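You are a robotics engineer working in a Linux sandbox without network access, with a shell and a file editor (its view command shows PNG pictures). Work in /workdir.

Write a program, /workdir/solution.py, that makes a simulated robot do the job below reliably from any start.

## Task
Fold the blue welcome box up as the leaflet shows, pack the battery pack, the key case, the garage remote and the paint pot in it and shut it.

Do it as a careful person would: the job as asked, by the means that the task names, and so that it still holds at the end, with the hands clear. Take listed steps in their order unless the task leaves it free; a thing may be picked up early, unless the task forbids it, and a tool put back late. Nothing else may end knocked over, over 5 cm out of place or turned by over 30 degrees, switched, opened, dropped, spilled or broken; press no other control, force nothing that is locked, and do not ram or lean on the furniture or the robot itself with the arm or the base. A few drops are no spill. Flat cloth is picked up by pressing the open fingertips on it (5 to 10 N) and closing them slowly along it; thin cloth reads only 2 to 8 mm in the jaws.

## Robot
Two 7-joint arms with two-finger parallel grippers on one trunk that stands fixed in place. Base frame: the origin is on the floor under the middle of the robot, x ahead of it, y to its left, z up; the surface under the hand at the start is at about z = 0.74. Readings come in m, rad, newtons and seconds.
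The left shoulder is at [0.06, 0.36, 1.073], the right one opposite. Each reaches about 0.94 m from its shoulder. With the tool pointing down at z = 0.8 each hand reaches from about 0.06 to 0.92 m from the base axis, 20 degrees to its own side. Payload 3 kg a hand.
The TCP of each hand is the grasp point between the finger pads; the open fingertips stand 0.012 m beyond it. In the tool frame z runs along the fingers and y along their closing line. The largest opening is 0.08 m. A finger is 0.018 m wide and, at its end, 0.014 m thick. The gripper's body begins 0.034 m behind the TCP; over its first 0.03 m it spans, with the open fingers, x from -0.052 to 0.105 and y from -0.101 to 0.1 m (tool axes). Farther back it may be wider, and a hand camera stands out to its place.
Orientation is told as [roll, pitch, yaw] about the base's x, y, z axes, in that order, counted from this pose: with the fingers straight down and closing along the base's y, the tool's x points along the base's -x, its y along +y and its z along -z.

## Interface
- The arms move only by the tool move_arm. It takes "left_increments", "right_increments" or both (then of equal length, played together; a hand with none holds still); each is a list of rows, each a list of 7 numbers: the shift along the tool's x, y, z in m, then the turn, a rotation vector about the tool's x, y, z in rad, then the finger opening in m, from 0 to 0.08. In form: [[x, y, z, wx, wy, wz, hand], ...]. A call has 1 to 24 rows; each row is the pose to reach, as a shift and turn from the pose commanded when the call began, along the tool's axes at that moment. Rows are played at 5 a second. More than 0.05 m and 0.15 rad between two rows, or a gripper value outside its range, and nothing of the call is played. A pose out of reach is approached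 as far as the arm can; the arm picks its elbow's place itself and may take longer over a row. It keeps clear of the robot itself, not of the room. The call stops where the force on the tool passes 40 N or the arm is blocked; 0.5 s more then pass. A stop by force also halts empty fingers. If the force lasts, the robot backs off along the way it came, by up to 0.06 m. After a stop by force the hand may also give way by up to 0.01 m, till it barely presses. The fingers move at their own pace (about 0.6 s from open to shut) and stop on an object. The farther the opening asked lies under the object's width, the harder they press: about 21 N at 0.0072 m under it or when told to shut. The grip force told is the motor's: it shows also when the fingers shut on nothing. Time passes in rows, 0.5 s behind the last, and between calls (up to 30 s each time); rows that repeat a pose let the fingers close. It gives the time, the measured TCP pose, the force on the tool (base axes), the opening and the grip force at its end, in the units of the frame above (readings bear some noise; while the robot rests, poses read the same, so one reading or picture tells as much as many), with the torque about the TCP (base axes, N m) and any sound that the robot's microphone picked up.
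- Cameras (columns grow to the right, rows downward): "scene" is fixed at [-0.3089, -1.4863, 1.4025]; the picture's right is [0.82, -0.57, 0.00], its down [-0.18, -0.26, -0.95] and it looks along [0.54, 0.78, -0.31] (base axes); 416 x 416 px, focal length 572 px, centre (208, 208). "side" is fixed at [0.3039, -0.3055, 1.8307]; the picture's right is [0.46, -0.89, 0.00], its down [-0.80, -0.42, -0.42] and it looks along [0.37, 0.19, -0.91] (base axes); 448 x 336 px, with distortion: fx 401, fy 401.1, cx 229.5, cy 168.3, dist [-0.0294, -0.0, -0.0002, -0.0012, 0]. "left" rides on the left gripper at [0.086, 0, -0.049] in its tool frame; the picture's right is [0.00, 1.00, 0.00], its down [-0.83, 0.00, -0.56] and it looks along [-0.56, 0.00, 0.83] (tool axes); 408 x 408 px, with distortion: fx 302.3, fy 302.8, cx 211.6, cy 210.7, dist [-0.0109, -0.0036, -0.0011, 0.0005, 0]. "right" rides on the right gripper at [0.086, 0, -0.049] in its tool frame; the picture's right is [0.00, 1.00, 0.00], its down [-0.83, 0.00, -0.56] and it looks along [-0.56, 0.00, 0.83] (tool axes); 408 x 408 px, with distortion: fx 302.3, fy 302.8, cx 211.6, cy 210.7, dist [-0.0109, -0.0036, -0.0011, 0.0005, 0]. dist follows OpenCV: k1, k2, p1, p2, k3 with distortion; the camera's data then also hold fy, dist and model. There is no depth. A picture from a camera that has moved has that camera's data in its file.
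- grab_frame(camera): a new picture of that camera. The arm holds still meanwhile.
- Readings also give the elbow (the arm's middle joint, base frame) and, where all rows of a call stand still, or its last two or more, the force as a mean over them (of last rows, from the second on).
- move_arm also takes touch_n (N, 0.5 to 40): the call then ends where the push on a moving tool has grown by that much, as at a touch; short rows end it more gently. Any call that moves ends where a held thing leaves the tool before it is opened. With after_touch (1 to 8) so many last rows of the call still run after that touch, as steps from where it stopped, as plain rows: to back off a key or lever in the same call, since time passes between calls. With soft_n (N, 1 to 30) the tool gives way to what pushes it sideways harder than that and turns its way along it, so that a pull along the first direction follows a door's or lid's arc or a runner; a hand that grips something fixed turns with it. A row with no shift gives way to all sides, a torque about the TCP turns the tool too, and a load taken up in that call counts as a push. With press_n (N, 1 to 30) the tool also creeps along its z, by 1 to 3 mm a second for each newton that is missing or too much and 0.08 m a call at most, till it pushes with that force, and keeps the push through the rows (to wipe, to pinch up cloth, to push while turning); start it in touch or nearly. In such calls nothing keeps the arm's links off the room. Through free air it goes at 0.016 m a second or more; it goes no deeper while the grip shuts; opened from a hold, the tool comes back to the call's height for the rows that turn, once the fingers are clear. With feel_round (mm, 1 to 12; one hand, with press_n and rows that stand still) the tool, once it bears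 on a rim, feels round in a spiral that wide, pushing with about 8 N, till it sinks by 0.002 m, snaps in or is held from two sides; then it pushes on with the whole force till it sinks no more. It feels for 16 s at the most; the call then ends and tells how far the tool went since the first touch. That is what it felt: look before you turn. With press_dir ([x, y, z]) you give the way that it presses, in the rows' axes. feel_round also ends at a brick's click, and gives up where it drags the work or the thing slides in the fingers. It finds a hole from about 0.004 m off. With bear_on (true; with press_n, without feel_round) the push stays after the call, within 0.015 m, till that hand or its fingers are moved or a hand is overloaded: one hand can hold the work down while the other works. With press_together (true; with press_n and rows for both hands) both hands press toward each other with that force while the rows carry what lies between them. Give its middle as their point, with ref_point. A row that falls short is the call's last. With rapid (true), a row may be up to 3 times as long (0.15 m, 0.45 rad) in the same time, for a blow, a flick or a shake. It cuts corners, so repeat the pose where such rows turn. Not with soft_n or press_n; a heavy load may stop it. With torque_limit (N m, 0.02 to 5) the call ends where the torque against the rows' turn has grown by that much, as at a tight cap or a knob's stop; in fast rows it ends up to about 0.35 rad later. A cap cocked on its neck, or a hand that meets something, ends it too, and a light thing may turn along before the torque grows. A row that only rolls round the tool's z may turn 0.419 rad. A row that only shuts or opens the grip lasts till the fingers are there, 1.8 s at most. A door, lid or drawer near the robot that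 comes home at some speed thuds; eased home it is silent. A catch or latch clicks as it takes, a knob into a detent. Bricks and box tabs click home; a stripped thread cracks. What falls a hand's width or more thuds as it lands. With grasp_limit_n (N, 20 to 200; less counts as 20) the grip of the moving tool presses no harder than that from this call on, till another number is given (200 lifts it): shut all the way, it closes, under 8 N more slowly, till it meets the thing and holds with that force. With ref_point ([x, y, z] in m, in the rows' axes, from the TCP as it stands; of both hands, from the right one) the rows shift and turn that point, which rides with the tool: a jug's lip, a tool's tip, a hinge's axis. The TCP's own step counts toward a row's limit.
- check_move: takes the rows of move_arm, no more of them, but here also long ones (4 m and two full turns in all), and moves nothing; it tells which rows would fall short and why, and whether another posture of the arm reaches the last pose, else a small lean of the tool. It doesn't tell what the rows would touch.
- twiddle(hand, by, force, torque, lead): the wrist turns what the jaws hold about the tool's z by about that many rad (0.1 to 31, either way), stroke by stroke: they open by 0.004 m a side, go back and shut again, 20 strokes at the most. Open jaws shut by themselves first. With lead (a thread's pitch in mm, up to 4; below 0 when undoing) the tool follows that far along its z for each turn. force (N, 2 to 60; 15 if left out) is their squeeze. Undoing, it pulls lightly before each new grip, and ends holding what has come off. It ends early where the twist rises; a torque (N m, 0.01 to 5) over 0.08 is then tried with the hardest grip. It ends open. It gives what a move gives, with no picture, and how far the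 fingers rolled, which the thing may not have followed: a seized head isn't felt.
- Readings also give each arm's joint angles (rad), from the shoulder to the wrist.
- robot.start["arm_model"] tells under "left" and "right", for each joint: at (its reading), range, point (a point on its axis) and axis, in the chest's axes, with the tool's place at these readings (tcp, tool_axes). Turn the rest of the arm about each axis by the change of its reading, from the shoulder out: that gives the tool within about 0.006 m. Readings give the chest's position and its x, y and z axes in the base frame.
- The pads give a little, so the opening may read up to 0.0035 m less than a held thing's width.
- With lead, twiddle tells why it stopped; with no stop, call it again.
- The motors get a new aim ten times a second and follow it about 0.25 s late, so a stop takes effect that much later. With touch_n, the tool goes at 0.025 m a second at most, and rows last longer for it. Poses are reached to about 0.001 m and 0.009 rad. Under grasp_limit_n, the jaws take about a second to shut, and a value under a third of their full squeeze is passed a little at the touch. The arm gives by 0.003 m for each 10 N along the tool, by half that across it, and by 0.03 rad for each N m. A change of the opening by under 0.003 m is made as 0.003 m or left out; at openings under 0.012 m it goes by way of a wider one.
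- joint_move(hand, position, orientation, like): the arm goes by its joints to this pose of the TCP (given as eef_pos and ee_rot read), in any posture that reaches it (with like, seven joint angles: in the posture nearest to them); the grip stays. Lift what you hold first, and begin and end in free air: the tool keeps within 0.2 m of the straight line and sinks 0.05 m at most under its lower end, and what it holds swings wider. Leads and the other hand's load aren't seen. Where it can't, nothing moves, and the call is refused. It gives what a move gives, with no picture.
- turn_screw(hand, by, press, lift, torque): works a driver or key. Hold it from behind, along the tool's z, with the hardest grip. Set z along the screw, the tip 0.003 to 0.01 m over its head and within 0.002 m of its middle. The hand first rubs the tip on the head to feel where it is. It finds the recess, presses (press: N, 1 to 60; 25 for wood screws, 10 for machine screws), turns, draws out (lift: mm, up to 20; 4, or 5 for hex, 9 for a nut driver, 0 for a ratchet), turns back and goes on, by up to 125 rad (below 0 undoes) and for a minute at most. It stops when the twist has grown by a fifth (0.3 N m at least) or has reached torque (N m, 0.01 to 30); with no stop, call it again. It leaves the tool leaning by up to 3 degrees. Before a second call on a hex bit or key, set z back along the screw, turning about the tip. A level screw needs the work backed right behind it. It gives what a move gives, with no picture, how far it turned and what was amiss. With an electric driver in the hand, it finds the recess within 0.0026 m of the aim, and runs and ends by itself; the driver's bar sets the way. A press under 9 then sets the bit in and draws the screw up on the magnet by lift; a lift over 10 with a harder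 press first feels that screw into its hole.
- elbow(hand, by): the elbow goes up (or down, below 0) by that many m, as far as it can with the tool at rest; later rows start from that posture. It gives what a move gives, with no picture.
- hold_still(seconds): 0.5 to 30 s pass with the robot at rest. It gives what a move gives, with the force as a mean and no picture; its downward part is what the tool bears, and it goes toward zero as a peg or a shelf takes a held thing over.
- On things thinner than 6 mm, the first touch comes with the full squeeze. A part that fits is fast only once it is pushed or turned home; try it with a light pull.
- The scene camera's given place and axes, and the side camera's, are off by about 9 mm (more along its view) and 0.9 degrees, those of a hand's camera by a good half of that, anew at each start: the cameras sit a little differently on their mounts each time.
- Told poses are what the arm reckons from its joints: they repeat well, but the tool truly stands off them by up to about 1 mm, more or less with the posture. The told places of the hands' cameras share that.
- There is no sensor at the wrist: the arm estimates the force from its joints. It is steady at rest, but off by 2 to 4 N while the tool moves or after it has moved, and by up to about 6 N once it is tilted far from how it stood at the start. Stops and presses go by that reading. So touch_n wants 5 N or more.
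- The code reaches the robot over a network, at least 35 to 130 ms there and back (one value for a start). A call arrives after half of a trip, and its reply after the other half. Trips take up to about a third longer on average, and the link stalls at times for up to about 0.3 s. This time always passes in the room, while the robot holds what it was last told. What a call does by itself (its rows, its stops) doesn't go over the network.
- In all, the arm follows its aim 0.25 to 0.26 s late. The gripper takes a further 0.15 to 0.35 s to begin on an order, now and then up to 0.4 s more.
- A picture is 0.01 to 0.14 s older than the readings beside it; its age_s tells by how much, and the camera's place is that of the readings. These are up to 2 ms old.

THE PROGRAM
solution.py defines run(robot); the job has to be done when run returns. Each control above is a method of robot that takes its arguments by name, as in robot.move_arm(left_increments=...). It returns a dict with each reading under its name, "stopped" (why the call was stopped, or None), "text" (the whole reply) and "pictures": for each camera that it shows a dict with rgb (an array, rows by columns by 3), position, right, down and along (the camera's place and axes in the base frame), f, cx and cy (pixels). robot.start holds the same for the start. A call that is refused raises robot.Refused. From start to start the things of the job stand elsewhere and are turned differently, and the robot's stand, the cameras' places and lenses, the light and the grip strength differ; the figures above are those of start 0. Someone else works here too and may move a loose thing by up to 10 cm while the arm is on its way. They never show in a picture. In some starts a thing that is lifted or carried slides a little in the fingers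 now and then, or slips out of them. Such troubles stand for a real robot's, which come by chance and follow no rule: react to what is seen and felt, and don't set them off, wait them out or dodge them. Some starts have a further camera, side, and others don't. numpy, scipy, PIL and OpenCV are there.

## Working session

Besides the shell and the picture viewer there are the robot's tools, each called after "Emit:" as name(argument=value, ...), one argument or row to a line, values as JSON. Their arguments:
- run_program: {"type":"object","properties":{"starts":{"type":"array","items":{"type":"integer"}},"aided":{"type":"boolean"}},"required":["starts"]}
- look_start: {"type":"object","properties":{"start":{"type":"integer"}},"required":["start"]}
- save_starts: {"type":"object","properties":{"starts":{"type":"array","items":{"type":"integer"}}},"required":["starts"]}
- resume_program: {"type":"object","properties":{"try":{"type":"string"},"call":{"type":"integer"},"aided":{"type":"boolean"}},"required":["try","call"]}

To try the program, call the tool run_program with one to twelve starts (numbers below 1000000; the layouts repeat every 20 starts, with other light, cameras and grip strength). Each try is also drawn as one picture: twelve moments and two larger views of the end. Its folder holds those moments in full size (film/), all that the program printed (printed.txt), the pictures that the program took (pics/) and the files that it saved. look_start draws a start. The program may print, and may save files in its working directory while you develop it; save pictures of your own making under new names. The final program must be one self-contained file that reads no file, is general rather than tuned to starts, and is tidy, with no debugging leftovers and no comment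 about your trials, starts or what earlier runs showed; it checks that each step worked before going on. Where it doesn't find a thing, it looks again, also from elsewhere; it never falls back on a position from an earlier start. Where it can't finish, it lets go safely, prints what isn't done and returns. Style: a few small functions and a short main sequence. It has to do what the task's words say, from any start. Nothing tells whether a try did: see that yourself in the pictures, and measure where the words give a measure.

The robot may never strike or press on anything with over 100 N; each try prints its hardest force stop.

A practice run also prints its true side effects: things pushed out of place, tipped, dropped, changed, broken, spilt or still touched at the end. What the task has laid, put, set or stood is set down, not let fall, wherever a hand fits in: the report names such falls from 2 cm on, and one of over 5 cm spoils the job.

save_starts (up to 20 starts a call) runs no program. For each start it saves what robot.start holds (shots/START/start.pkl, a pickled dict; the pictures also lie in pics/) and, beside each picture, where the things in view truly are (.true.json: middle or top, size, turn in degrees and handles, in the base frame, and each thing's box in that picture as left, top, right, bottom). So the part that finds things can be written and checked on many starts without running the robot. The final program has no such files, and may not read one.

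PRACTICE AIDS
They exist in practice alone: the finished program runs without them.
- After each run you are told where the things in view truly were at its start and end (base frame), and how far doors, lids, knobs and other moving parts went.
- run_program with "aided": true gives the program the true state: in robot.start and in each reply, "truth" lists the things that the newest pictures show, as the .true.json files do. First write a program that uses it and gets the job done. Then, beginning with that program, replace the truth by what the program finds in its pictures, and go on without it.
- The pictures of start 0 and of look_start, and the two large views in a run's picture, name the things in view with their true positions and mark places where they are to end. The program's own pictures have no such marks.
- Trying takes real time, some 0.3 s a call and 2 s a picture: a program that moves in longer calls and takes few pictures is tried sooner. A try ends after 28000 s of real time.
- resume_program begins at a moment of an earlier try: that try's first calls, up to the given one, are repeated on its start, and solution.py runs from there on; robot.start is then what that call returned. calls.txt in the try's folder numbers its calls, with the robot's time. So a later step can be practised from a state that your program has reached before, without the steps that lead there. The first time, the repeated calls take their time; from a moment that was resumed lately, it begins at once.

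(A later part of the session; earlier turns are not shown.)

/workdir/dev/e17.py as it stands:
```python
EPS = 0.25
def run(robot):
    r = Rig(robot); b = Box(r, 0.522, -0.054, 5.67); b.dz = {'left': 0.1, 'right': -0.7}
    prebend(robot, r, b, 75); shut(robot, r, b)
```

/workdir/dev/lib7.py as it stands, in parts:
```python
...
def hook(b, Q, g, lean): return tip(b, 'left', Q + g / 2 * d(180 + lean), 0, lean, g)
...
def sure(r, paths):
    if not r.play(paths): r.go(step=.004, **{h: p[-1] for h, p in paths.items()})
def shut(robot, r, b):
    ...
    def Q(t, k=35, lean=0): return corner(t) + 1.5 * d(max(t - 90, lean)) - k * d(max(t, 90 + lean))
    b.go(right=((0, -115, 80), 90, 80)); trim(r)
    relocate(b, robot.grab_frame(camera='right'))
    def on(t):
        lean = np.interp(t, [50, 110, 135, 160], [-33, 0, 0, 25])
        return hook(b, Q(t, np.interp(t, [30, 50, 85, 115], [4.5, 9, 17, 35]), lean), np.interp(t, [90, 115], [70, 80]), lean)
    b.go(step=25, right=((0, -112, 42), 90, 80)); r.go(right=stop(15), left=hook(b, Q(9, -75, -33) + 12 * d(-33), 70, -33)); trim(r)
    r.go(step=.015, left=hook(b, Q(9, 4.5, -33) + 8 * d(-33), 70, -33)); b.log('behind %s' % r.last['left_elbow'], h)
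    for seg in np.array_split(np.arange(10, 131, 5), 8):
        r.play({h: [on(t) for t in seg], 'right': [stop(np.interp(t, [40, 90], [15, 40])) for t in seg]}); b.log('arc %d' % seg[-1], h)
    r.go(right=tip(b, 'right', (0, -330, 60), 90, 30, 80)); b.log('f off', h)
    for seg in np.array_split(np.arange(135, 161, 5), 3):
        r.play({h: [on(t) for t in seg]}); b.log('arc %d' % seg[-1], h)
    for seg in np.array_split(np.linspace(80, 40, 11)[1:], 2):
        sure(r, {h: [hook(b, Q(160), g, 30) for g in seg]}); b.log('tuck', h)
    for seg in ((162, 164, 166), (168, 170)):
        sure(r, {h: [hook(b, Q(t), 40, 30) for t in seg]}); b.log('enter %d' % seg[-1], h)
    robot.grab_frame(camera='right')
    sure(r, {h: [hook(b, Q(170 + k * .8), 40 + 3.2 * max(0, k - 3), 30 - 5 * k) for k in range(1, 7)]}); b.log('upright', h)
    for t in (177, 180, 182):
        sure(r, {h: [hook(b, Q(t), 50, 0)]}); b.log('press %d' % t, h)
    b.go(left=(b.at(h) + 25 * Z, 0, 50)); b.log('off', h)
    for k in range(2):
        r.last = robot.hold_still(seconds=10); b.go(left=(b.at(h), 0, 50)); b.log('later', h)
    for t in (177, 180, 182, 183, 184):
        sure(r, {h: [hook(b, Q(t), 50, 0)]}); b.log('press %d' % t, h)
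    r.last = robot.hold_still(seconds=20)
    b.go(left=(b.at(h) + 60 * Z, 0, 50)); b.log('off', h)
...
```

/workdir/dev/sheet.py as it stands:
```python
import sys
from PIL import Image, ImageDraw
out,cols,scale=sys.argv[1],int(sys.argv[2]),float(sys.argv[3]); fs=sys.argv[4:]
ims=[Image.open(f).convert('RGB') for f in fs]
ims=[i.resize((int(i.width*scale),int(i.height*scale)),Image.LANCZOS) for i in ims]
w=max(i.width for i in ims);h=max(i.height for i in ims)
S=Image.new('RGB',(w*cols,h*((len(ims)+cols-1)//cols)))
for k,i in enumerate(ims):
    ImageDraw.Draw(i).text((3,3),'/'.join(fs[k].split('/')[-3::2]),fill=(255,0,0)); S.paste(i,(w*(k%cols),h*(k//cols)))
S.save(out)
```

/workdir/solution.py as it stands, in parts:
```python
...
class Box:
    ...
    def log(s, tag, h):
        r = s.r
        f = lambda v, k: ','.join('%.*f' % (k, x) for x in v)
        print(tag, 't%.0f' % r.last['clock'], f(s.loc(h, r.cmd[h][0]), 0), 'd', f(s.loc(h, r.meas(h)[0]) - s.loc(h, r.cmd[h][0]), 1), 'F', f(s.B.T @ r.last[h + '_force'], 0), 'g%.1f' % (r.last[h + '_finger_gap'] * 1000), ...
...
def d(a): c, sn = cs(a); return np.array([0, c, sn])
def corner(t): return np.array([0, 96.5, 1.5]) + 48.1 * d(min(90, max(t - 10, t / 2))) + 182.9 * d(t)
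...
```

Emit:
resume_program(
  try="023_start8",
  call=267,
  aided=true,
)

```text
start 8: the program ran to its end; ended at 506 s after 53 calls; force stops 0; side effects: hb box lid is still touched; hb remote was dropped, not set down; garage remote was let fall 5 cm into its place; picture: runs/026_start8/film.png
truly, at the start (base frame, m): blue welcome box middle [0.51, -0.053, 0.741], turned 5.0 degrees; battery pack middle [0.555, 0.378, 0.748], turned 77.0 degrees; blue welcome box inside top [0.51, -0.052, 0.743], turned 5.0 degrees; key case middle [0.606, -0.316, 0.749], turned -86.0 degrees; garage remote middle [0.548, -0.416, 0.748], turned 29.0 degrees; paint pot middle [0.714, 0.418, 0.75], turned -119.0 degrees; blue welcome box lid middle [0.489, 0.182, 0.741], turned to 0.0 degrees (shut 90.0, open 0.0); blue welcome box right lid wing middle [0.595, 0.195, 0.741], turned to 0.0 degrees (shut 90.0, open 0.0); blue welcome box lid flap middle [0.48, 0.293, 0.741], turned to 0.0 degrees (shut 90.0, open 0.0); blue welcome box left lid wing middle [0.384, 0.176, 0.741], turned to 0.0 degrees (shut 90.0, open 0.0); blue welcome box back wall middle [0.5, 0.067, 0.741], turned to -0.0 degrees (shut 90.0, open 0.0); blue welcome box inner wall middle [0.526, -0.228, 0.741], turned to 0.0 degrees (shut 90.0, open 0.0); blue welcome box right back ear middle [0.615, 0.077, 0.741], turned to 0.0 degrees (shut 90.0, open 0.0); blue welcome box wall top middle [0.524, -0.201, 0.741], turned to -0.0 degrees (shut 90.0, open 0.0); blue welcome box front wall middle [0.521, -0.174, 0.741], turned to -0.0 degrees (shut 90.0, open 0.0); blue welcome box left front ear middle [0.406, -0.186, 0.741], turned to -0.0 degrees (shut 90.0, open 0.0)
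truly, at the end (base frame, m): blue welcome box middle [0.519, -0.037, 0.741], turned 5.0 degrees; battery pack middle [0.485, 0.0, 0.751], turned 96.0 degrees; key case middle [0.491, -0.078, 0.752], turned -84.0 degrees; garage remote middle [0.545, -0.425, 0.748], turned 35.0 degrees; paint pot middle [0.558, -0.07, 0.753], turned -114.0 degrees; blue welcome box lid flap middle [0.528, -0.129, 0.851], turned to -12.7 degrees (shut 90.0, open 0.0); blue welcome box wall top middle [0.528, -0.13, 0.79], turned to 81.4 degrees (shut 90.0, open 0.0); blue welcome box inner wall middle [0.528, -0.127, 0.767], turned to 97.6 degrees (shut 90.0, open 0.0); blue welcome box front wall middle [0.529, -0.134, 0.766], turned to 89.5 degrees (shut 90.0, open 0.0); blue welcome box lid middle [0.518, -0.025, 0.815], turned to 77.7 degrees (shut 90.0, open 0.0); blue welcome box left lid wing middle [0.432, -0.042, 0.798], turned to 87.8 degrees (shut 90.0, open 0.0); blue welcome box right lid wing middle [0.606, -0.025, 0.798], turned to 88.9 degrees (shut 90.0, open 0.0); blue welcome box left side middle [0.428, -0.046, 0.766], turned to 88.6 degrees (shut 90.0, open 0.0); blue welcome box right side middle [0.611, -0.028, 0.766], turned to 88.6 degrees (shut 90.0, open 0.0); blue welcome box back wall middle [0.51, 0.061, 0.766], turned to 85.7 degrees (shut 90.0, open 0.0); blue welcome box left back ear middle [0.446, 0.05, 0.766], turned to 89.2 degrees (shut 90.0, open 0.0)
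truly, parts that move: blue welcome box lid turns from 90 (shut) to 0 (open) degrees: 0 at the start, -2.7 to 94.3 on the way, 77.7 at the end; blue welcome box right lid wing turns from 90 (shut) to 0 (open) degrees: 0 at the start, 0 to 89.5 on the way, 88.9 at the end; blue welcome box lid flap turns from 90 (shut) to 0 (open) degrees: 0 at the start, -61.2 to 89.6 on the way, -12.7 at the end; blue welcome box left lid wing turns from 90 (shut) to 0 (open) degrees: 0 at the start, 0 to 88 on the way, 87.8 at the end; blue welcome box back wall turns from 90 (shut) to 0 (open) degrees: -0 at the start, -0 to 90.6 on the way, 85.7 at the end; blue welcome box inner wall turns from 90 (shut) to 0 (open) degrees: 0 at the start, 0 to 97.6 on the way, 97.6 at the end; blue welcome box right back ear turns from 90 (shut) to 0 (open) degrees: 0 at the start, 0 to 89.1 on the way, 88.8 at the end; blue welcome box wall top turns from 90 (shut) to 0 (open) degrees: -0 at the start, -0 to 83 on the way, 81.4 at the end
```

```bash
cd /workdir && cat runs/026_start8/log.txt | cut -c1-170; tail -1 runs/026_start8/calls.txt;  python3 dev/sheet.py tmp/a.png 4 1.0 $(ls runs/026_start8/pics/*.png | tail -4)
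```

```text
pinch t384 -0,327,18 d -0.1,0.3,0.0 F 2,-0,1 g2.6 fw=89.6 lbe=90.5 llw=87.9 ls=88.8 lf=89.6 rbe=88.8 rlw=89.5 rs=88.8 wt=83 | box [0.522, -0.054, 0.741] 6 0
lift t386 -0,148,233 d -0.3,-0.2,-0.3 F 0,1,-1 g2.6 l=12.3 lf=49.5 wt=82.7 | box [0.521, -0.055, 0.741] 6 0
open t390 0,316,78 d -0.5,0.3,-0.2 F -0,1,0 g39.6 l=-1 lf=58.5 | box [0.521, -0.054, 0.741] 6 0
off t392 -0,316,118 d 0.0,0.0,-0.7 F 1,1,1 g39.6 wt=81.5 | box [0.521, -0.055, 0.741] 6 0
pose 0.5209 -0.0550 5.56
behind [0.2461, 0.3999, 1.339] t400 0,308,42 d -0.3,-0.1,0.8 F 1,-1,0 g69.6 bw=11.3 iw=97.5 l=-2.7 lf=61.6 | box [0.521, -0.056, 0.741] 6 0
arc 25 t401 0,285,104 d -0.3,-0.3,0.1 F 0,0,-1 g69.6 bw=23.3 l=-0.5 lf=58.5
arc 40 t402 0,253,154 d -0.5,0.3,0.9 F 1,0,-1 g69.6 bw=35.8 l=2.8 | box [0.521, -0.055, 0.741] 6 0
arc 55 t404 0,207,192 d -0.2,0.4,1.1 F 0,-0,-1 g69.6 bw=48.1 l=6.1 | box [0.521, -0.056, 0.741] 6 0
arc 70 t405 0,152,214 d 0.1,0.1,0.8 F -1,1,0 g69.8 bw=60.5 l=9.3
arc 85 t406 -0,94,221 d -0.6,0.0,0.5 F 1,1,-1 g69.8 bw=74.8 l=10.1 | box [0.521, -0.055, 0.741] 6 0
arc 100 t407 -0,35,208 d 0.3,1.2,0.4 F 2,1,0 g73.9 bw=90.1 l=9.4
arc 115 t408 -0,-5,184 d -0.3,0.0,0.3 F 1,2,0 g79.9 bw=90.5 l=24.1
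arc 130 t410 0,-37,164 d -0.8,0.2,0.9 F -1,1,-0 g79.9 l=39 | box [0.521, -0.056, 0.741] 5 0
f off t412 0,-37,164 d -0.6,0.6,1.0 F 0,1,-0 g79.9 
arc 140 t413 -0,-57,142 d -0.2,0.1,0.3 F -1,1,1 g79.9 l=49.1
arc 150 t414 -0,-73,114 d -0.7,0.2,0.8 F 1,1,0 g79.9 l=59
arc 160 t415 0,-83,84 d -0.2,-0.1,1.2 F 0,1,1 g79.9 l=69
tuck t417 0,-74,85 d -0.5,0.3,0.9 F 2,1,1 g60.2 lf=58.2
tuck t418 -0,-65,90 d -0.7,-0.3,1.2 F 1,-0,1 g39.6 bw=85.6 l=76.5 lf=28.5 | box [0.519, -0.038, 0.741] 6 0
enter 166 t420 -0,-70,75 d -0.2,0.4,1.1 F 3,-1,2 g40.1 bw=86.4 l=80.9 lf=22 | box [0.519, -0.037, 0.741] 6 0
enter 170 t421 -0,-72,65 d -0.6,-0.2,1.0 F 0,1,1 g40.1 bw=87.8 l=83.1 lf=16.9
upright t423 0,-75,64 d -0.2,0.5,1.5 F 0,0,2 g49.4 bw=90.6 lbe=91.9 l=84.3 lf=-25.6
press 177 t423 -0,-76,59 d 0.0,0.0,1.2 F 1,1,2 g49.4 l=86.3 lf=-28.4
press 180 t424 -0,-76,51 d -0.4,0.5,1.6 F -0,0,5 g49.4 l=88.9 lf=-31.9
press 182 t425 0,-76,46 d -0.4,0.1,6.5 F -1,3,11 g49.9 lf=-31
off t426 0,-76,71 d -0.5,0.4,-0.0 F 2,-0,0 g49.2 bw=89.7 lbe=91 l=83.5 lf=-22.7
later t437 0,-76,71 d -0.5,0.3,0.4 F 1,1,0 g49.4 | box [0.519, -0.037, 0.741] 5 0
later t448 0,-76,71 d -0.5,0.3,0.4 F 1,1,1 g49.4 
press 177 t449 -0,-76,59 d -0.4,-0.5,1.1 F -0,-2,1 g49.2 lbe=90.6 l=87.3 lf=-27.6
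press 180 t450 -0,-76,51 d -0.4,-0.3,1.5 F 1,-2,1 g49.2 l=89.8 lf=-31
press 182 t450 0,-76,46 d -0.4,-0.7,6.2 F -2,0,11 g49.4 ls=89.1 rs=89.1
press 183 t451 0,-76,43 d -0.1,-0.7,8.0 F -3,1,15 g49.4 l=90.2 lf=-36.5
press 184 t452 0,-76,41 d -0.2,-1.0,9.4 F -4,2,16 g49.7 lbe=90.3 l=90.6 lf=-46.7
off t474 0,-76,101 d -0.7,-0.1,0.5 F 1,-0,1 g49.2 bw=85.8 lbe=89.2 ls=88.8 l=77.8 lf=-12.7 rlw=88.9 rs=88.8
later t490 0,-76,101 d -0.6,-0.1,0.9 F 1,-0,1 g49.2 
later t506 0,-76,101 d -0.6,-0.1,0.9 F 1,-0,1 g49.2 
320 506.4 s grab_frame
```

View /workdir/tmp/a.png

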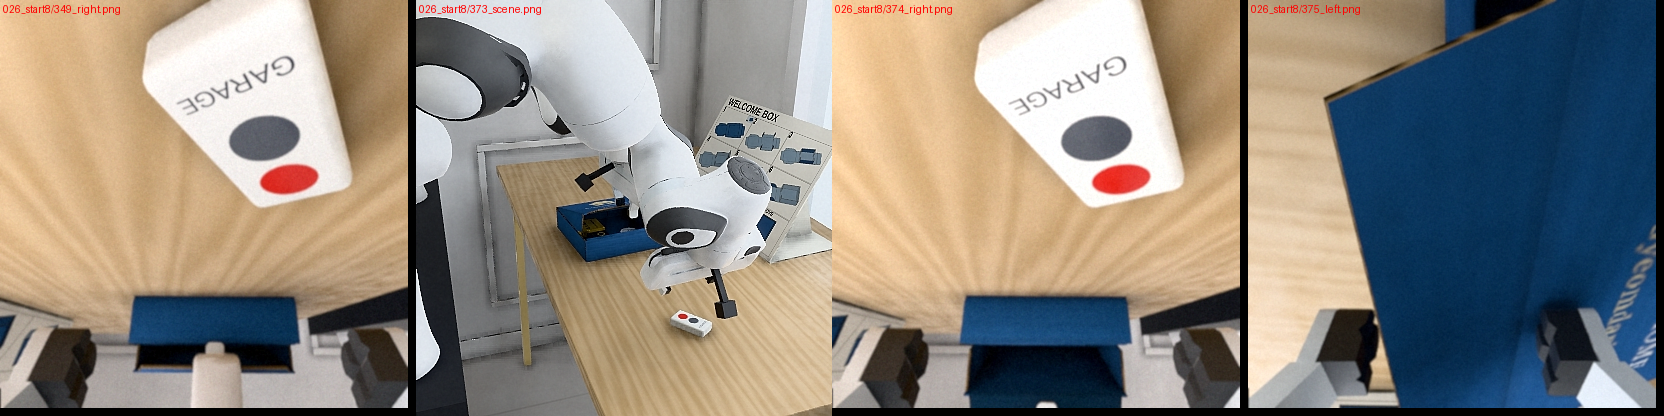

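```bash
cd /workdir && python3 - <<'E'
s=open('/workdir/dev/lib7.py').read()
s=s.replace("lean = np.interp(t, [50, 110, 135, 160], [-33, 0, 0, 25])","lean = np.interp(t, [50, 110], [-33, 0])")
s=s.replace("np.array_split(np.arange(10, 131, 5), 8)","np.array_split(np.arange(10, 131, 5), 2)").replace("np.array_split(np.arange(135, 161, 5), 3)","np.array_split(np.arange(135, 161, 5), 1)")
i=s.index("    for seg in np.array_split(np.linspace(80, 40, 11)[1:], 2):"); j=s.index("    for t in (177, 180, 182):")
s=s[:i]+'''    def tuck(t, th, rho):
        v = corner(t) + rho * d(t + th) + 1.5 * d(t + th - 90) - Q(t)
        return Q(t), np.linalg.norm(v), np.degrees(np.arctan2(-v[2], -v[1]))
    sure(r, {h: [hook(b, Q(160), g, l) for g, l in ((76, 0), (72, 1), (68, 2), (64, 4))]}); b.log('near', h)
    for seg in np.array_split(np.linspace(58, 106, 9), 3):
        sure(r, {h: [hook(b, *tuck(160, th, np.interp(th, [58, 106], [33, 27]))) for th in seg]}); b.log('tuck %d' % seg[-1], h)
    for seg in ((162, 164, 166), (168, 170)):
        sure(r, {h: [hook(b, *tuck(t, 106, 27)) for t in seg]}); b.log('enter %d' % seg[-1], h)
    robot.grab_frame(camera='right')
    _, g, l = tuck(170, 106, 27)
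    sure(r, {h: [hook(b, Q(170 + k * .8), g + 3.2 * max(0, k - 3), l * (1 - k / 6)) for k in range(1, 7)]}); b.log('upright', h)
'''+s[j:]
open('/workdir/dev/lib7.py','w').write(s)
E
cat dev/lib[0-7].py dev/e17.py > solution.py
```

```text
(no output)
```

Emit:
resume_program(
  try="023_start8",
  call=267,
  aided=true,
)

```text
start 8: the program ran to its end; ended at 502 s after 47 calls; force stops 0; side effects: hb box lid is still touched; hb remote was dropped, not set down; garage remote was let fall 5 cm into its place; picture: runs/027_start8/film.png
truly, at the start (base frame, m): blue welcome box middle [0.51, -0.053, 0.741], turned 5.0 degrees; battery pack middle [0.555, 0.378, 0.748], turned 77.0 degrees; blue welcome box inside top [0.51, -0.052, 0.743], turned 5.0 degrees; key case middle [0.606, -0.316, 0.749], turned -86.0 degrees; garage remote middle [0.548, -0.416, 0.748], turned 29.0 degrees; paint pot middle [0.714, 0.418, 0.75], turned -119.0 degrees; blue welcome box lid middle [0.489, 0.182, 0.741], turned to 0.0 degrees (shut 90.0, open 0.0); blue welcome box right lid wing middle [0.595, 0.195, 0.741], turned to 0.0 degrees (shut 90.0, open 0.0); blue welcome box lid flap middle [0.48, 0.293, 0.741], turned to 0.0 degrees (shut 90.0, open 0.0); blue welcome box left lid wing middle [0.384, 0.176, 0.741], turned to 0.0 degrees (shut 90.0, open 0.0); blue welcome box back wall middle [0.5, 0.067, 0.741], turned to -0.0 degrees (shut 90.0, open 0.0); blue welcome box inner wall middle [0.526, -0.228, 0.741], turned to 0.0 degrees (shut 90.0, open 0.0); blue welcome box right back ear middle [0.615, 0.077, 0.741], turned to 0.0 degrees (shut 90.0, open 0.0); blue welcome box wall top middle [0.524, -0.201, 0.741], turned to -0.0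 degrees (shut 90.0, open 0.0); blue welcome box front wall middle [0.521, -0.174, 0.741], turned to -0.0 degrees (shut 90.0, open 0.0); blue welcome box left front ear middle [0.406, -0.186, 0.741], turned to -0.0 degrees (shut 90.0, open 0.0)
truly, at the end (base frame, m): blue welcome box middle [0.52, -0.039, 0.741], turned 6.0 degrees; battery pack middle [0.485, 0.0, 0.751], turned 96.0 degrees; blue welcome box inside top [0.52, -0.037, 0.743], turned 6.0 degrees; key case middle [0.491, -0.079, 0.752], turned -84.0 degrees; garage remote middle [0.545, -0.425, 0.748], turned 35.0 degrees; paint pot middle [0.559, -0.069, 0.753], turned -113.0 degrees; blue welcome box lid flap middle [0.53, -0.133, 0.84], turned to 21.1 degrees (shut 90.0, open 0.0); blue welcome box wall top middle [0.53, -0.132, 0.79], turned to 87.5 degrees (shut 90.0, open 0.0); blue welcome box inner wall middle [0.529, -0.128, 0.766], turned to 91.6 degrees (shut 90.0, open 0.0); blue welcome box front wall middle [0.53, -0.135, 0.766], turned to 89.4 degrees (shut 90.0, open 0.0); blue welcome box lid middle [0.518, -0.026, 0.815], turned to 77.8 degrees (shut 90.0, open 0.0); blue welcome box left lid wing middle [0.432, -0.044, 0.798], turned to 87.8 degrees (shut 90.0, open 0.0); blue welcome box right lid wing middle [0.606, -0.026, 0.798], turned to 89.4 degrees (shut 90.0, open 0.0); blue welcome box left side middle [0.428, -0.048, 0.766], turned to 89.0 degrees (shut 90.0, open 0.0); blue welcome box right side middle [0.611, -0.029, 0.766], turned to 89.0 degrees (shut 90.0, open 0.0); blue welcome box back wall middle [0.509, 0.059, 0.766], turned to 85.7 degrees (shut 90.0, open 0.0)
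truly, parts that move: blue welcome box lid turns from 90 (shut) to 0 (open) degrees: 0 at the start, -2.7 to 88.5 on the way, 77.8 at the end; blue welcome box right lid wing turns from 90 (shut) to 0 (open) degrees: 0 at the start, 0 to 89.5 on the way, 89.4 at the end; blue welcome box lid flap turns from 90 (shut) to 0 (open) degrees: 0 at the start, 0 to 89.6 on the way, 21.1 at the end; blue welcome box left lid wing turns from 90 (shut) to 0 (open) degrees: 0 at the start, 0 to 88 on the way, 87.8 at the end; blue welcome box back wall turns from 90 (shut) to 0 (open) degrees: -0 at the start, -0 to 90.6 on the way, 85.7 at the end; blue welcome box inner wall turns from 90 (shut) to 0 (open) degrees: 0 at the start, 0 to 97.8 on the way, 91.6 at the end; blue welcome box right back ear turns from 90 (shut) to 0 (open) degrees: 0 at the start, 0 to 89.1 on the way, 88.8 at the end; blue welcome box wall top turns from 90 (shut) to 0 (open) degrees: -0 at the start, -0 to 87.6 on the way, 87.5 at the end
```

```bash
cd /workdir && cat runs/027_start8/log.txt | cut -c1-170 | tail -n +7; tail -1 runs/027_start8/calls.txt;  python3 dev/sheet.py tmp/a.png 4 1.0 $(ls runs/027_start8/pics/*.png | tail -4)
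```

```text
arc 70 t403 0,152,214 d 0.0,0.3,0.4 F 1,0,0 g69.8 bw=60.5 l=9.3 lf=58.4 | box [0.521, -0.055, 0.741] 6 0
arc 130 t406 0,-37,164 d -0.5,0.4,-0.5 F 0,2,0 g78.0 bw=90.5 l=39.7 | box [0.521, -0.055, 0.741] 5 0
f off t408 0,-37,164 d -0.3,0.6,-0.3 F 0,1,0 g78.0 
arc 160 t409 -0,-82,102 d 0.3,0.2,0.5 F -1,1,1 g78.0 l=69.4
near t411 0,-75,99 d 0.8,0.5,0.4 F 1,0,1 g63.8 
tuck 70 t412 -0,-72,95 d -0.0,0.6,0.3 F 0,1,-0 g56.2 bw=89.3 l=71 lf=68.2 | box [0.521, -0.055, 0.741] 6 0
tuck 88 t413 -0,-69,93 d -0.0,0.6,0.6 F -1,-0,0 g48.5 bw=85.4 l=75.8 lf=73.6 | box [0.521, -0.052, 0.741] 6 0
tuck 106 t414 -0,-65,92 d 0.7,0.5,0.5 F 1,-2,1 g40.6 l=76.2 lf=74.7 | box [0.52, -0.044, 0.741] 6 0
enter 166 t416 0,-70,75 d -0.3,0.4,0.8 F -0,1,1 g40.8 bw=86.2 l=81 lf=70.2 | box [0.52, -0.041, 0.741] 6 0
enter 170 t417 0,-72,64 d -0.1,-0.1,0.2 F 1,-0,0 g40.8 bw=86.7 iw=97.8 l=84.3 lf=65.4 wt=81.2 | box [0.519, -0.039, 0.741] 6 0
upright t418 0,-76,64 d -0.4,0.0,0.7 F 0,0,0 g49.7 bw=90.1 lbe=91.3 l=85 lf=51.6 | box [0.519, -0.038, 0.741] 6 0
press 177 t419 -0,-76,59 d -0.0,-0.2,1.5 F -1,0,2 g49.7 bw=90.6 lbe=91.8 l=86.3 lf=38.3
press 180 t420 -0,-76,51 d -0.0,-0.2,4.3 F -2,2,8 g49.9 l=87.8 lf=14.5
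press 182 t421 0,-76,46 d 0.1,-0.6,8.7 F -5,5,16 g50.4 lf=9
off t422 0,-76,71 d -0.1,0.3,-0.5 F 0,-0,-1 g49.7 bw=89.4 lbe=90.8 l=83.9 lf=31.5
later t433 0,-76,71 d -0.1,0.1,-0.2 F 0,-1,-1 g49.7 | box [0.519, -0.039, 0.741] 6 0
later t444 0,-76,71 d -0.1,0.1,-0.2 F 0,-1,-1 g49.7 
press 177 t445 -0,-76,59 d -0.2,0.4,0.6 F 1,-1,0 g49.7 l=87.8 | box [0.519, -0.038, 0.741] 6 0
press 180 t446 -0,-76,51 d 0.4,-0.2,4.0 F -2,2,8 g49.9 bw=90.1 lbe=91.6 l=88.4 lf=11.2
press 182 t446 0,-76,46 d 0.1,-0.7,8.6 F -4,4,17 g50.4 lf=7.2
press 183 t447 0,-76,43 d 0.1,-0.8,10.8 F -4,3,21 g50.2 lf=3.7 wt=82.1
press 184 t448 0,-76,41 d 0.4,-1.1,13.0 F -4,4,24 g50.2 wt=85.5
off t470 0,-76,101 d 0.0,0.4,0.1 F 1,-0,-0 g49.7 bw=85.7 lbe=89.2 l=77.7 lf=21 wt=87.6 | box [0.52, -0.039, 0.741] 6 0
later t486 0,-76,101 d 0.0,0.2,0.1 F 1,-0,0 g49.7 
later t502 0,-76,101 d 0.0,0.2,0.1 F 1,-0,0 g49.7 
314 502.5 s grab_frame
```

View /workdir/tmp/a.png

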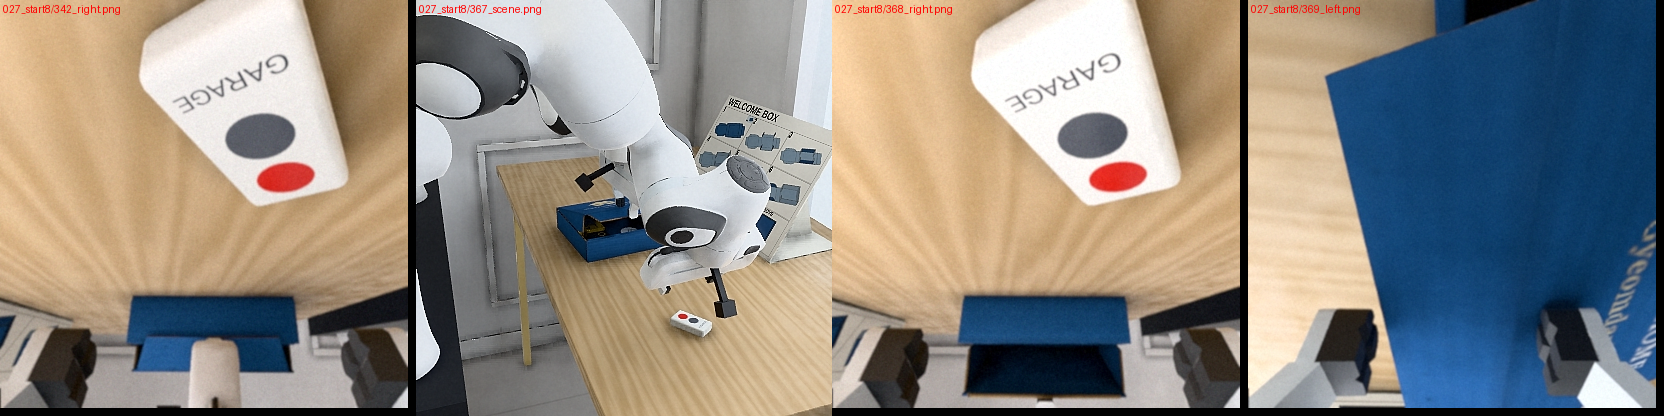

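```bash
cd /workdir; ls dev; cat dev/lib0.py dev/lib1.py
```

```text
e1.py
e10.py
e11.py
e12.py
e13.py
e14.py
e15.py
e16.py
e17.py
e2.py
e3.py
e4.py
e5.py
e6.py
e7.py
e8.py
e9.py
geom.py
lib0.py
lib1.py
lib2.py
lib3.py
lib4.py
lib5.py
lib6.py
lib7.py
outline.py
sheet.py
summ.py
true_poses.npy
vis0.py
import numpy as np, cv2, pickle, time, os
from scipy.spatial.transform import Rotation as Rot

DOWN = np.diag([-1.0, 1.0, -1.0])
def rot(axis, deg):
    a = np.array(axis, float)
    return Rot.from_rotvec(a / np.linalg.norm(a) * np.radians(deg)).as_matrix()
X, Y, Z = np.eye(3)
CAM_P = np.array([0.086, 0, -0.049]); CAM_A = np.array([-0.5618, 0, 0.8273])

class Rig:
    def __init__(s, robot):
        s.robot = robot; s.last = robot.start; s.cmd = {}
        for h in ('left', 'right'):
            s.sync(h); 
        s.gap = {h: min(0.08, max(0, s.last[h + '_finger_gap'])) for h in ('left', 'right')}
    def meas(s, h):
        return np.array(s.last[h + '_eef_pos']), Rot.from_euler('xyz', s.last[h + '_ee_rot']).as_matrix() @ DOWN
    def sync(s, h):
        s.cmd[h] = s.meas(h)
    def play(s, paths, **kw):
        n = len(next(iter(paths.values())))
        for i in range(0, n, 24):
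            args = {}
            for h, path in paths.items():
                p0, R0 = s.cmd[h]
                args[h + '_increments'] = [[*map(float, R0.T @ (p - p0)), *map(float, Rot.from_matrix(R0.T @ R).as_rotvec()), float(g)] for p, R, g in path[i:i + 24]]
            s.last = s.robot.move_arm(**args, **kw)
            for h, path in paths.items():
                p, R, g = path[i:i + 24][-1]
                s.cmd[h] = (p, R); s.gap[h] = g
            if s.last['stopped']:
                print('STOPPED', s.last['stopped'])
                for h in paths: s.sync(h)
                return False
        return True
    def go(s, step=0.04, turn=0.13, hold=0, opts={}, **tg):
        n = 1
        for h, (p, R, g) in tg.items():
            p0, R0 = s.cmd[h]
            n = max(n, int(np.ceil(np.linalg.norm(np.array(p) - p0) / step)), int(np.ceil(Rot.from_matrix(R0.T @ R).magnitude() / turn)))
        paths = {}
        for h, (p, R, g) in tg.items():
            p0, R0 = s.cmd[h]; w = Rot.from_matrix(R0.T @ R).as_rotvec()
            g = s.gap[h] if g is None else g
            paths[h] = [(p0 + (np.array(p) - p0) * min(1, k / n), R0 @ Rot.from_rotvec(w * min(1, k / n)).as_matrix(), g) for k in range(1, n + 1 + hold)]
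        return s.play(paths, **opts)
    def show(s, tag, h):
        p, R = s.meas(h)
        print(tag, h, 't', s.last['clock'], 'pos', p.round(4), 'err', ((p - s.cmd[h][0]) * 1000).round(1), 'rerr', np.degrees(Rot.from_matrix(R @ s.cmd[h][1].T).as_rotvec()).round(1), 'F', s.last[h + '_force'], 'gap', s.last[h + '_finger_gap'])

POSES = None
def parts(rep):
    return {t['name'].replace('blue welcome box ', ''): t for t in rep.get('truth', [])}
def ang(rep):
    P = parts(rep); b = P.get('blue welcome box')
    out = []
    for n, t in sorted(P.items()):
        if 'now' in t and abs(t['now'] - SEEN.get(n, 0)) > EPS:
            SEEN[n] = t['now']; out.append('%s=%g' % (''.join(w[0] for w in n.split()), t['now']))
    if b and SEEN.get('b') != (b['centre'], b['yaw'], b['tilt']):
        SEEN['b'] = (b['centre'], b['yaw'], b['tilt']); out.append('| box %s %g %g' % SEEN['b'])
    return ' '.join(out)
SEEN = {}; EPS = 0.7
def extra(rep):
    return [l for l in rep['text'].split('\n') if not l.startswith(('clock', 'left_', 'right_', 'chest', 'right joints', 'left joints'))]

class Box:
    def __init__(s, r, x, y, yaw):
        s.r = r; s.O = np.array([x, y, 0.74]); s.B = rot(Z, yaw); s.dz = {'left': 0.0, 'right': 0.0}
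    def W(s, h, p):
        return s.O + s.B @ (np.array(p, float) + [0, 0, 12 + s.dz[h]]) / 1000
    def loc(s, h, p):
        return s.B.T @ (p - s.O) * 1000 - [0, 0, 12 + s.dz[h]]
    def R(s, yaw): return s.B @ rot(Z, yaw) @ DOWN
    def log(s, tag, h):
        r = s.r
        f = lambda v, k: ','.join('%.*f' % (k, x) for x in v)
        print(tag, 't%.0f' % r.last['clock'], f(s.loc(h, r.cmd[h][0]), 0), 'd', f(s.loc(h, r.meas(h)[0]) - s.loc(h, r.cmd[h][0]), 1), 'F', f(s.B.T @ r.last[h + '_force'], 0), 'g%.1f' % (r.last[h + '_finger_gap'] * 1000), ang(r.last), *[e for e in extra(r.last) if not e.startswith('stops so')], file=LOG, flush=True)
    def go(s, step=40, hold=0, opts={}, **tg):
        return s.r.go(step=step / 1000, hold=hold, opts=opts, **{h: (s.W(h, p), s.r.cmd[h][1] if yaw is None else s.R(yaw), None if g is None else g / 1000) for h, (p, yaw, g) in tg.items()})
    def at(s, h): return s.loc(h, s.r.cmd[h][0])
    def path(s, h, pts, gaps=None, **kw):
        return s.r.play({h: [(s.W(h, p), s.r.cmd[h][1], s.r.gap[h] if gaps is None else gaps[k] / 1000) for k, p in enumerate(pts)]}, **kw)
    def up(s, z=80):
        s.go(**{h: ([*s.at(h)[:2], max(z, s.at(h)[2])], None, None) for h in ('left', 'right')})
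    def press(s, h, depth=6, z=3):
        p = s.at(h)
        s.go(**{h: ([p[0], p[1], z + 4], None, None)})
        s.go(step=3, **{h: ([p[0], p[1], z - depth], None, None)})
        s.dz[h] += s.loc(h, s.r.meas(h)[0])[2] - z
        s.log('press dz %.1f' % s.dz[h], h)
    def steer(s, h, H, u, L, w, stops, pre=2.8, zc=1.4, dth=6):
        H = np.array([*H, 1.5]); u = np.array([*u, 0.0])
        def C(th, rad):
            c, sn = np.cos(np.radians(th)), np.sin(np.radians(th))
            return H + rad * (u * c + Z * sn) + (zc - 1.5) * (Z * c - u * sn) + u * w
        s.go(**{h: (C(0, L + 4) + 8 * Z, None, None)})
        s.path(h, [C(0, L + 4) + 3 * Z, C(0, L + 4), C(0, L + 4), C(0, L + 2), C(0, L), C(0, L - pre / 2), C(0, L - pre)]); s.log('edge', h)
        a = 0
        for b in stops:
            s.path(h, [C(t, L - pre) for t in np.linspace(a, b, int(np.ceil((b - a) / dth)) + 1)[1:]]); s.log('arc %d' % b, h); a = b
        s.path(h, [C(a, L), C(a, L + 3), C(a, L + 3) + 8 * Z, C(a, L + 3) + 20 * Z]); s.log('free', h)
LOG = open('log.txt', 'w')
FLAT = {'back wall': [(0, 120.8), (0, 96.5)], 'front wall': [(0, -120.9), (0, -96.5)], 'inner wall': [(0, -175), (0, -151.4)], 'lid': [(0, 236.3), (0, 144.6)], 'lid flap': [(0, 347.2), (0, 327.5)], 'wall top': [(0, -148.3), (0, -144.5)]}
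for n, sg in (('left', -1), ('right', 1)):
    FLAT.update({n + ' back ear': [(sg * 115.5, 120.1), (sg * 116.3, 93.1)], n + ' front ear': [(sg * 115.6, -122.4), (sg * 116.3, -93.2)], n + ' lid wing': [(sg * 106, 239.4), (sg * 87, 236.4)], n + ' side': [(sg * 115.6, 0), (sg * 91.5, 0)]})
def true_pose(rep):
    A, Bq = [], []
    for n, t in parts(rep).items():
        if n in FLAT: A += FLAT[n]; Bq += [t['centre'][:2], t['pivot'][:2]]
    A = np.array(A) @ [1, 1j] / 1000; Bq = np.array(Bq) @ [1, 1j]
    w = np.sum((Bq - Bq.mean()) * np.conj(A - A.mean())); w /= abs(w); o = Bq.mean() - w * A.mean()
    return o.real, o.imag, np.degrees(np.angle(w))
def steer(s, h, H, u, L, w, stops, pre=2.0, zc=1.4, dth=6, keep=False):
    H = np.array([*H, 1.5]); u = np.array([*u, 0.0])
    def C(th, rad):
        c, sn = np.cos(np.radians(th)), np.sin(np.radians(th))
        if th <= 90: return H + rad * (u * c + Z * sn) + (zc - 1.5) * (Z * c - u * sn) + u * w
        return H + rad * (u * c + Z * sn) - 1.5 * (Z * c - u * sn) + u * (w - zc - np.interp(th, [125, 160], [0, 4]))
    def rad(t): return L - np.interp(t, [100, 130], [pre, -1])
    s.go(**{h: (C(0, L + 5) + 8 * Z, None, None)})
    s.path(h, [C(0, L + 5) + 3 * Z, C(0, L + 5), C(0, L + 5), C(0, L + 2), C(0, L), C(0, L - pre / 2), C(0, L - pre)]); s.log('edge', h)
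    a = 0
    for b in stops:
        s.path(h, [C(t, rad(t)) for t in np.linspace(a, b, int(np.ceil((b - a) / dth)) + 1)[1:]]); s.log('arc %d' % b, h); a = b
    if keep: return
    back = [C(t, L + 3) for t in np.arange(a - 10, 100, -12)] or [C(a, L), C(a, L + 3)]
    s.path(h, back + [back[-1] + 8 * Z, back[-1] + 20 * Z]); s.log('free', h)
Box.steer = steer
np.set_printoptions(suppress=True)
```

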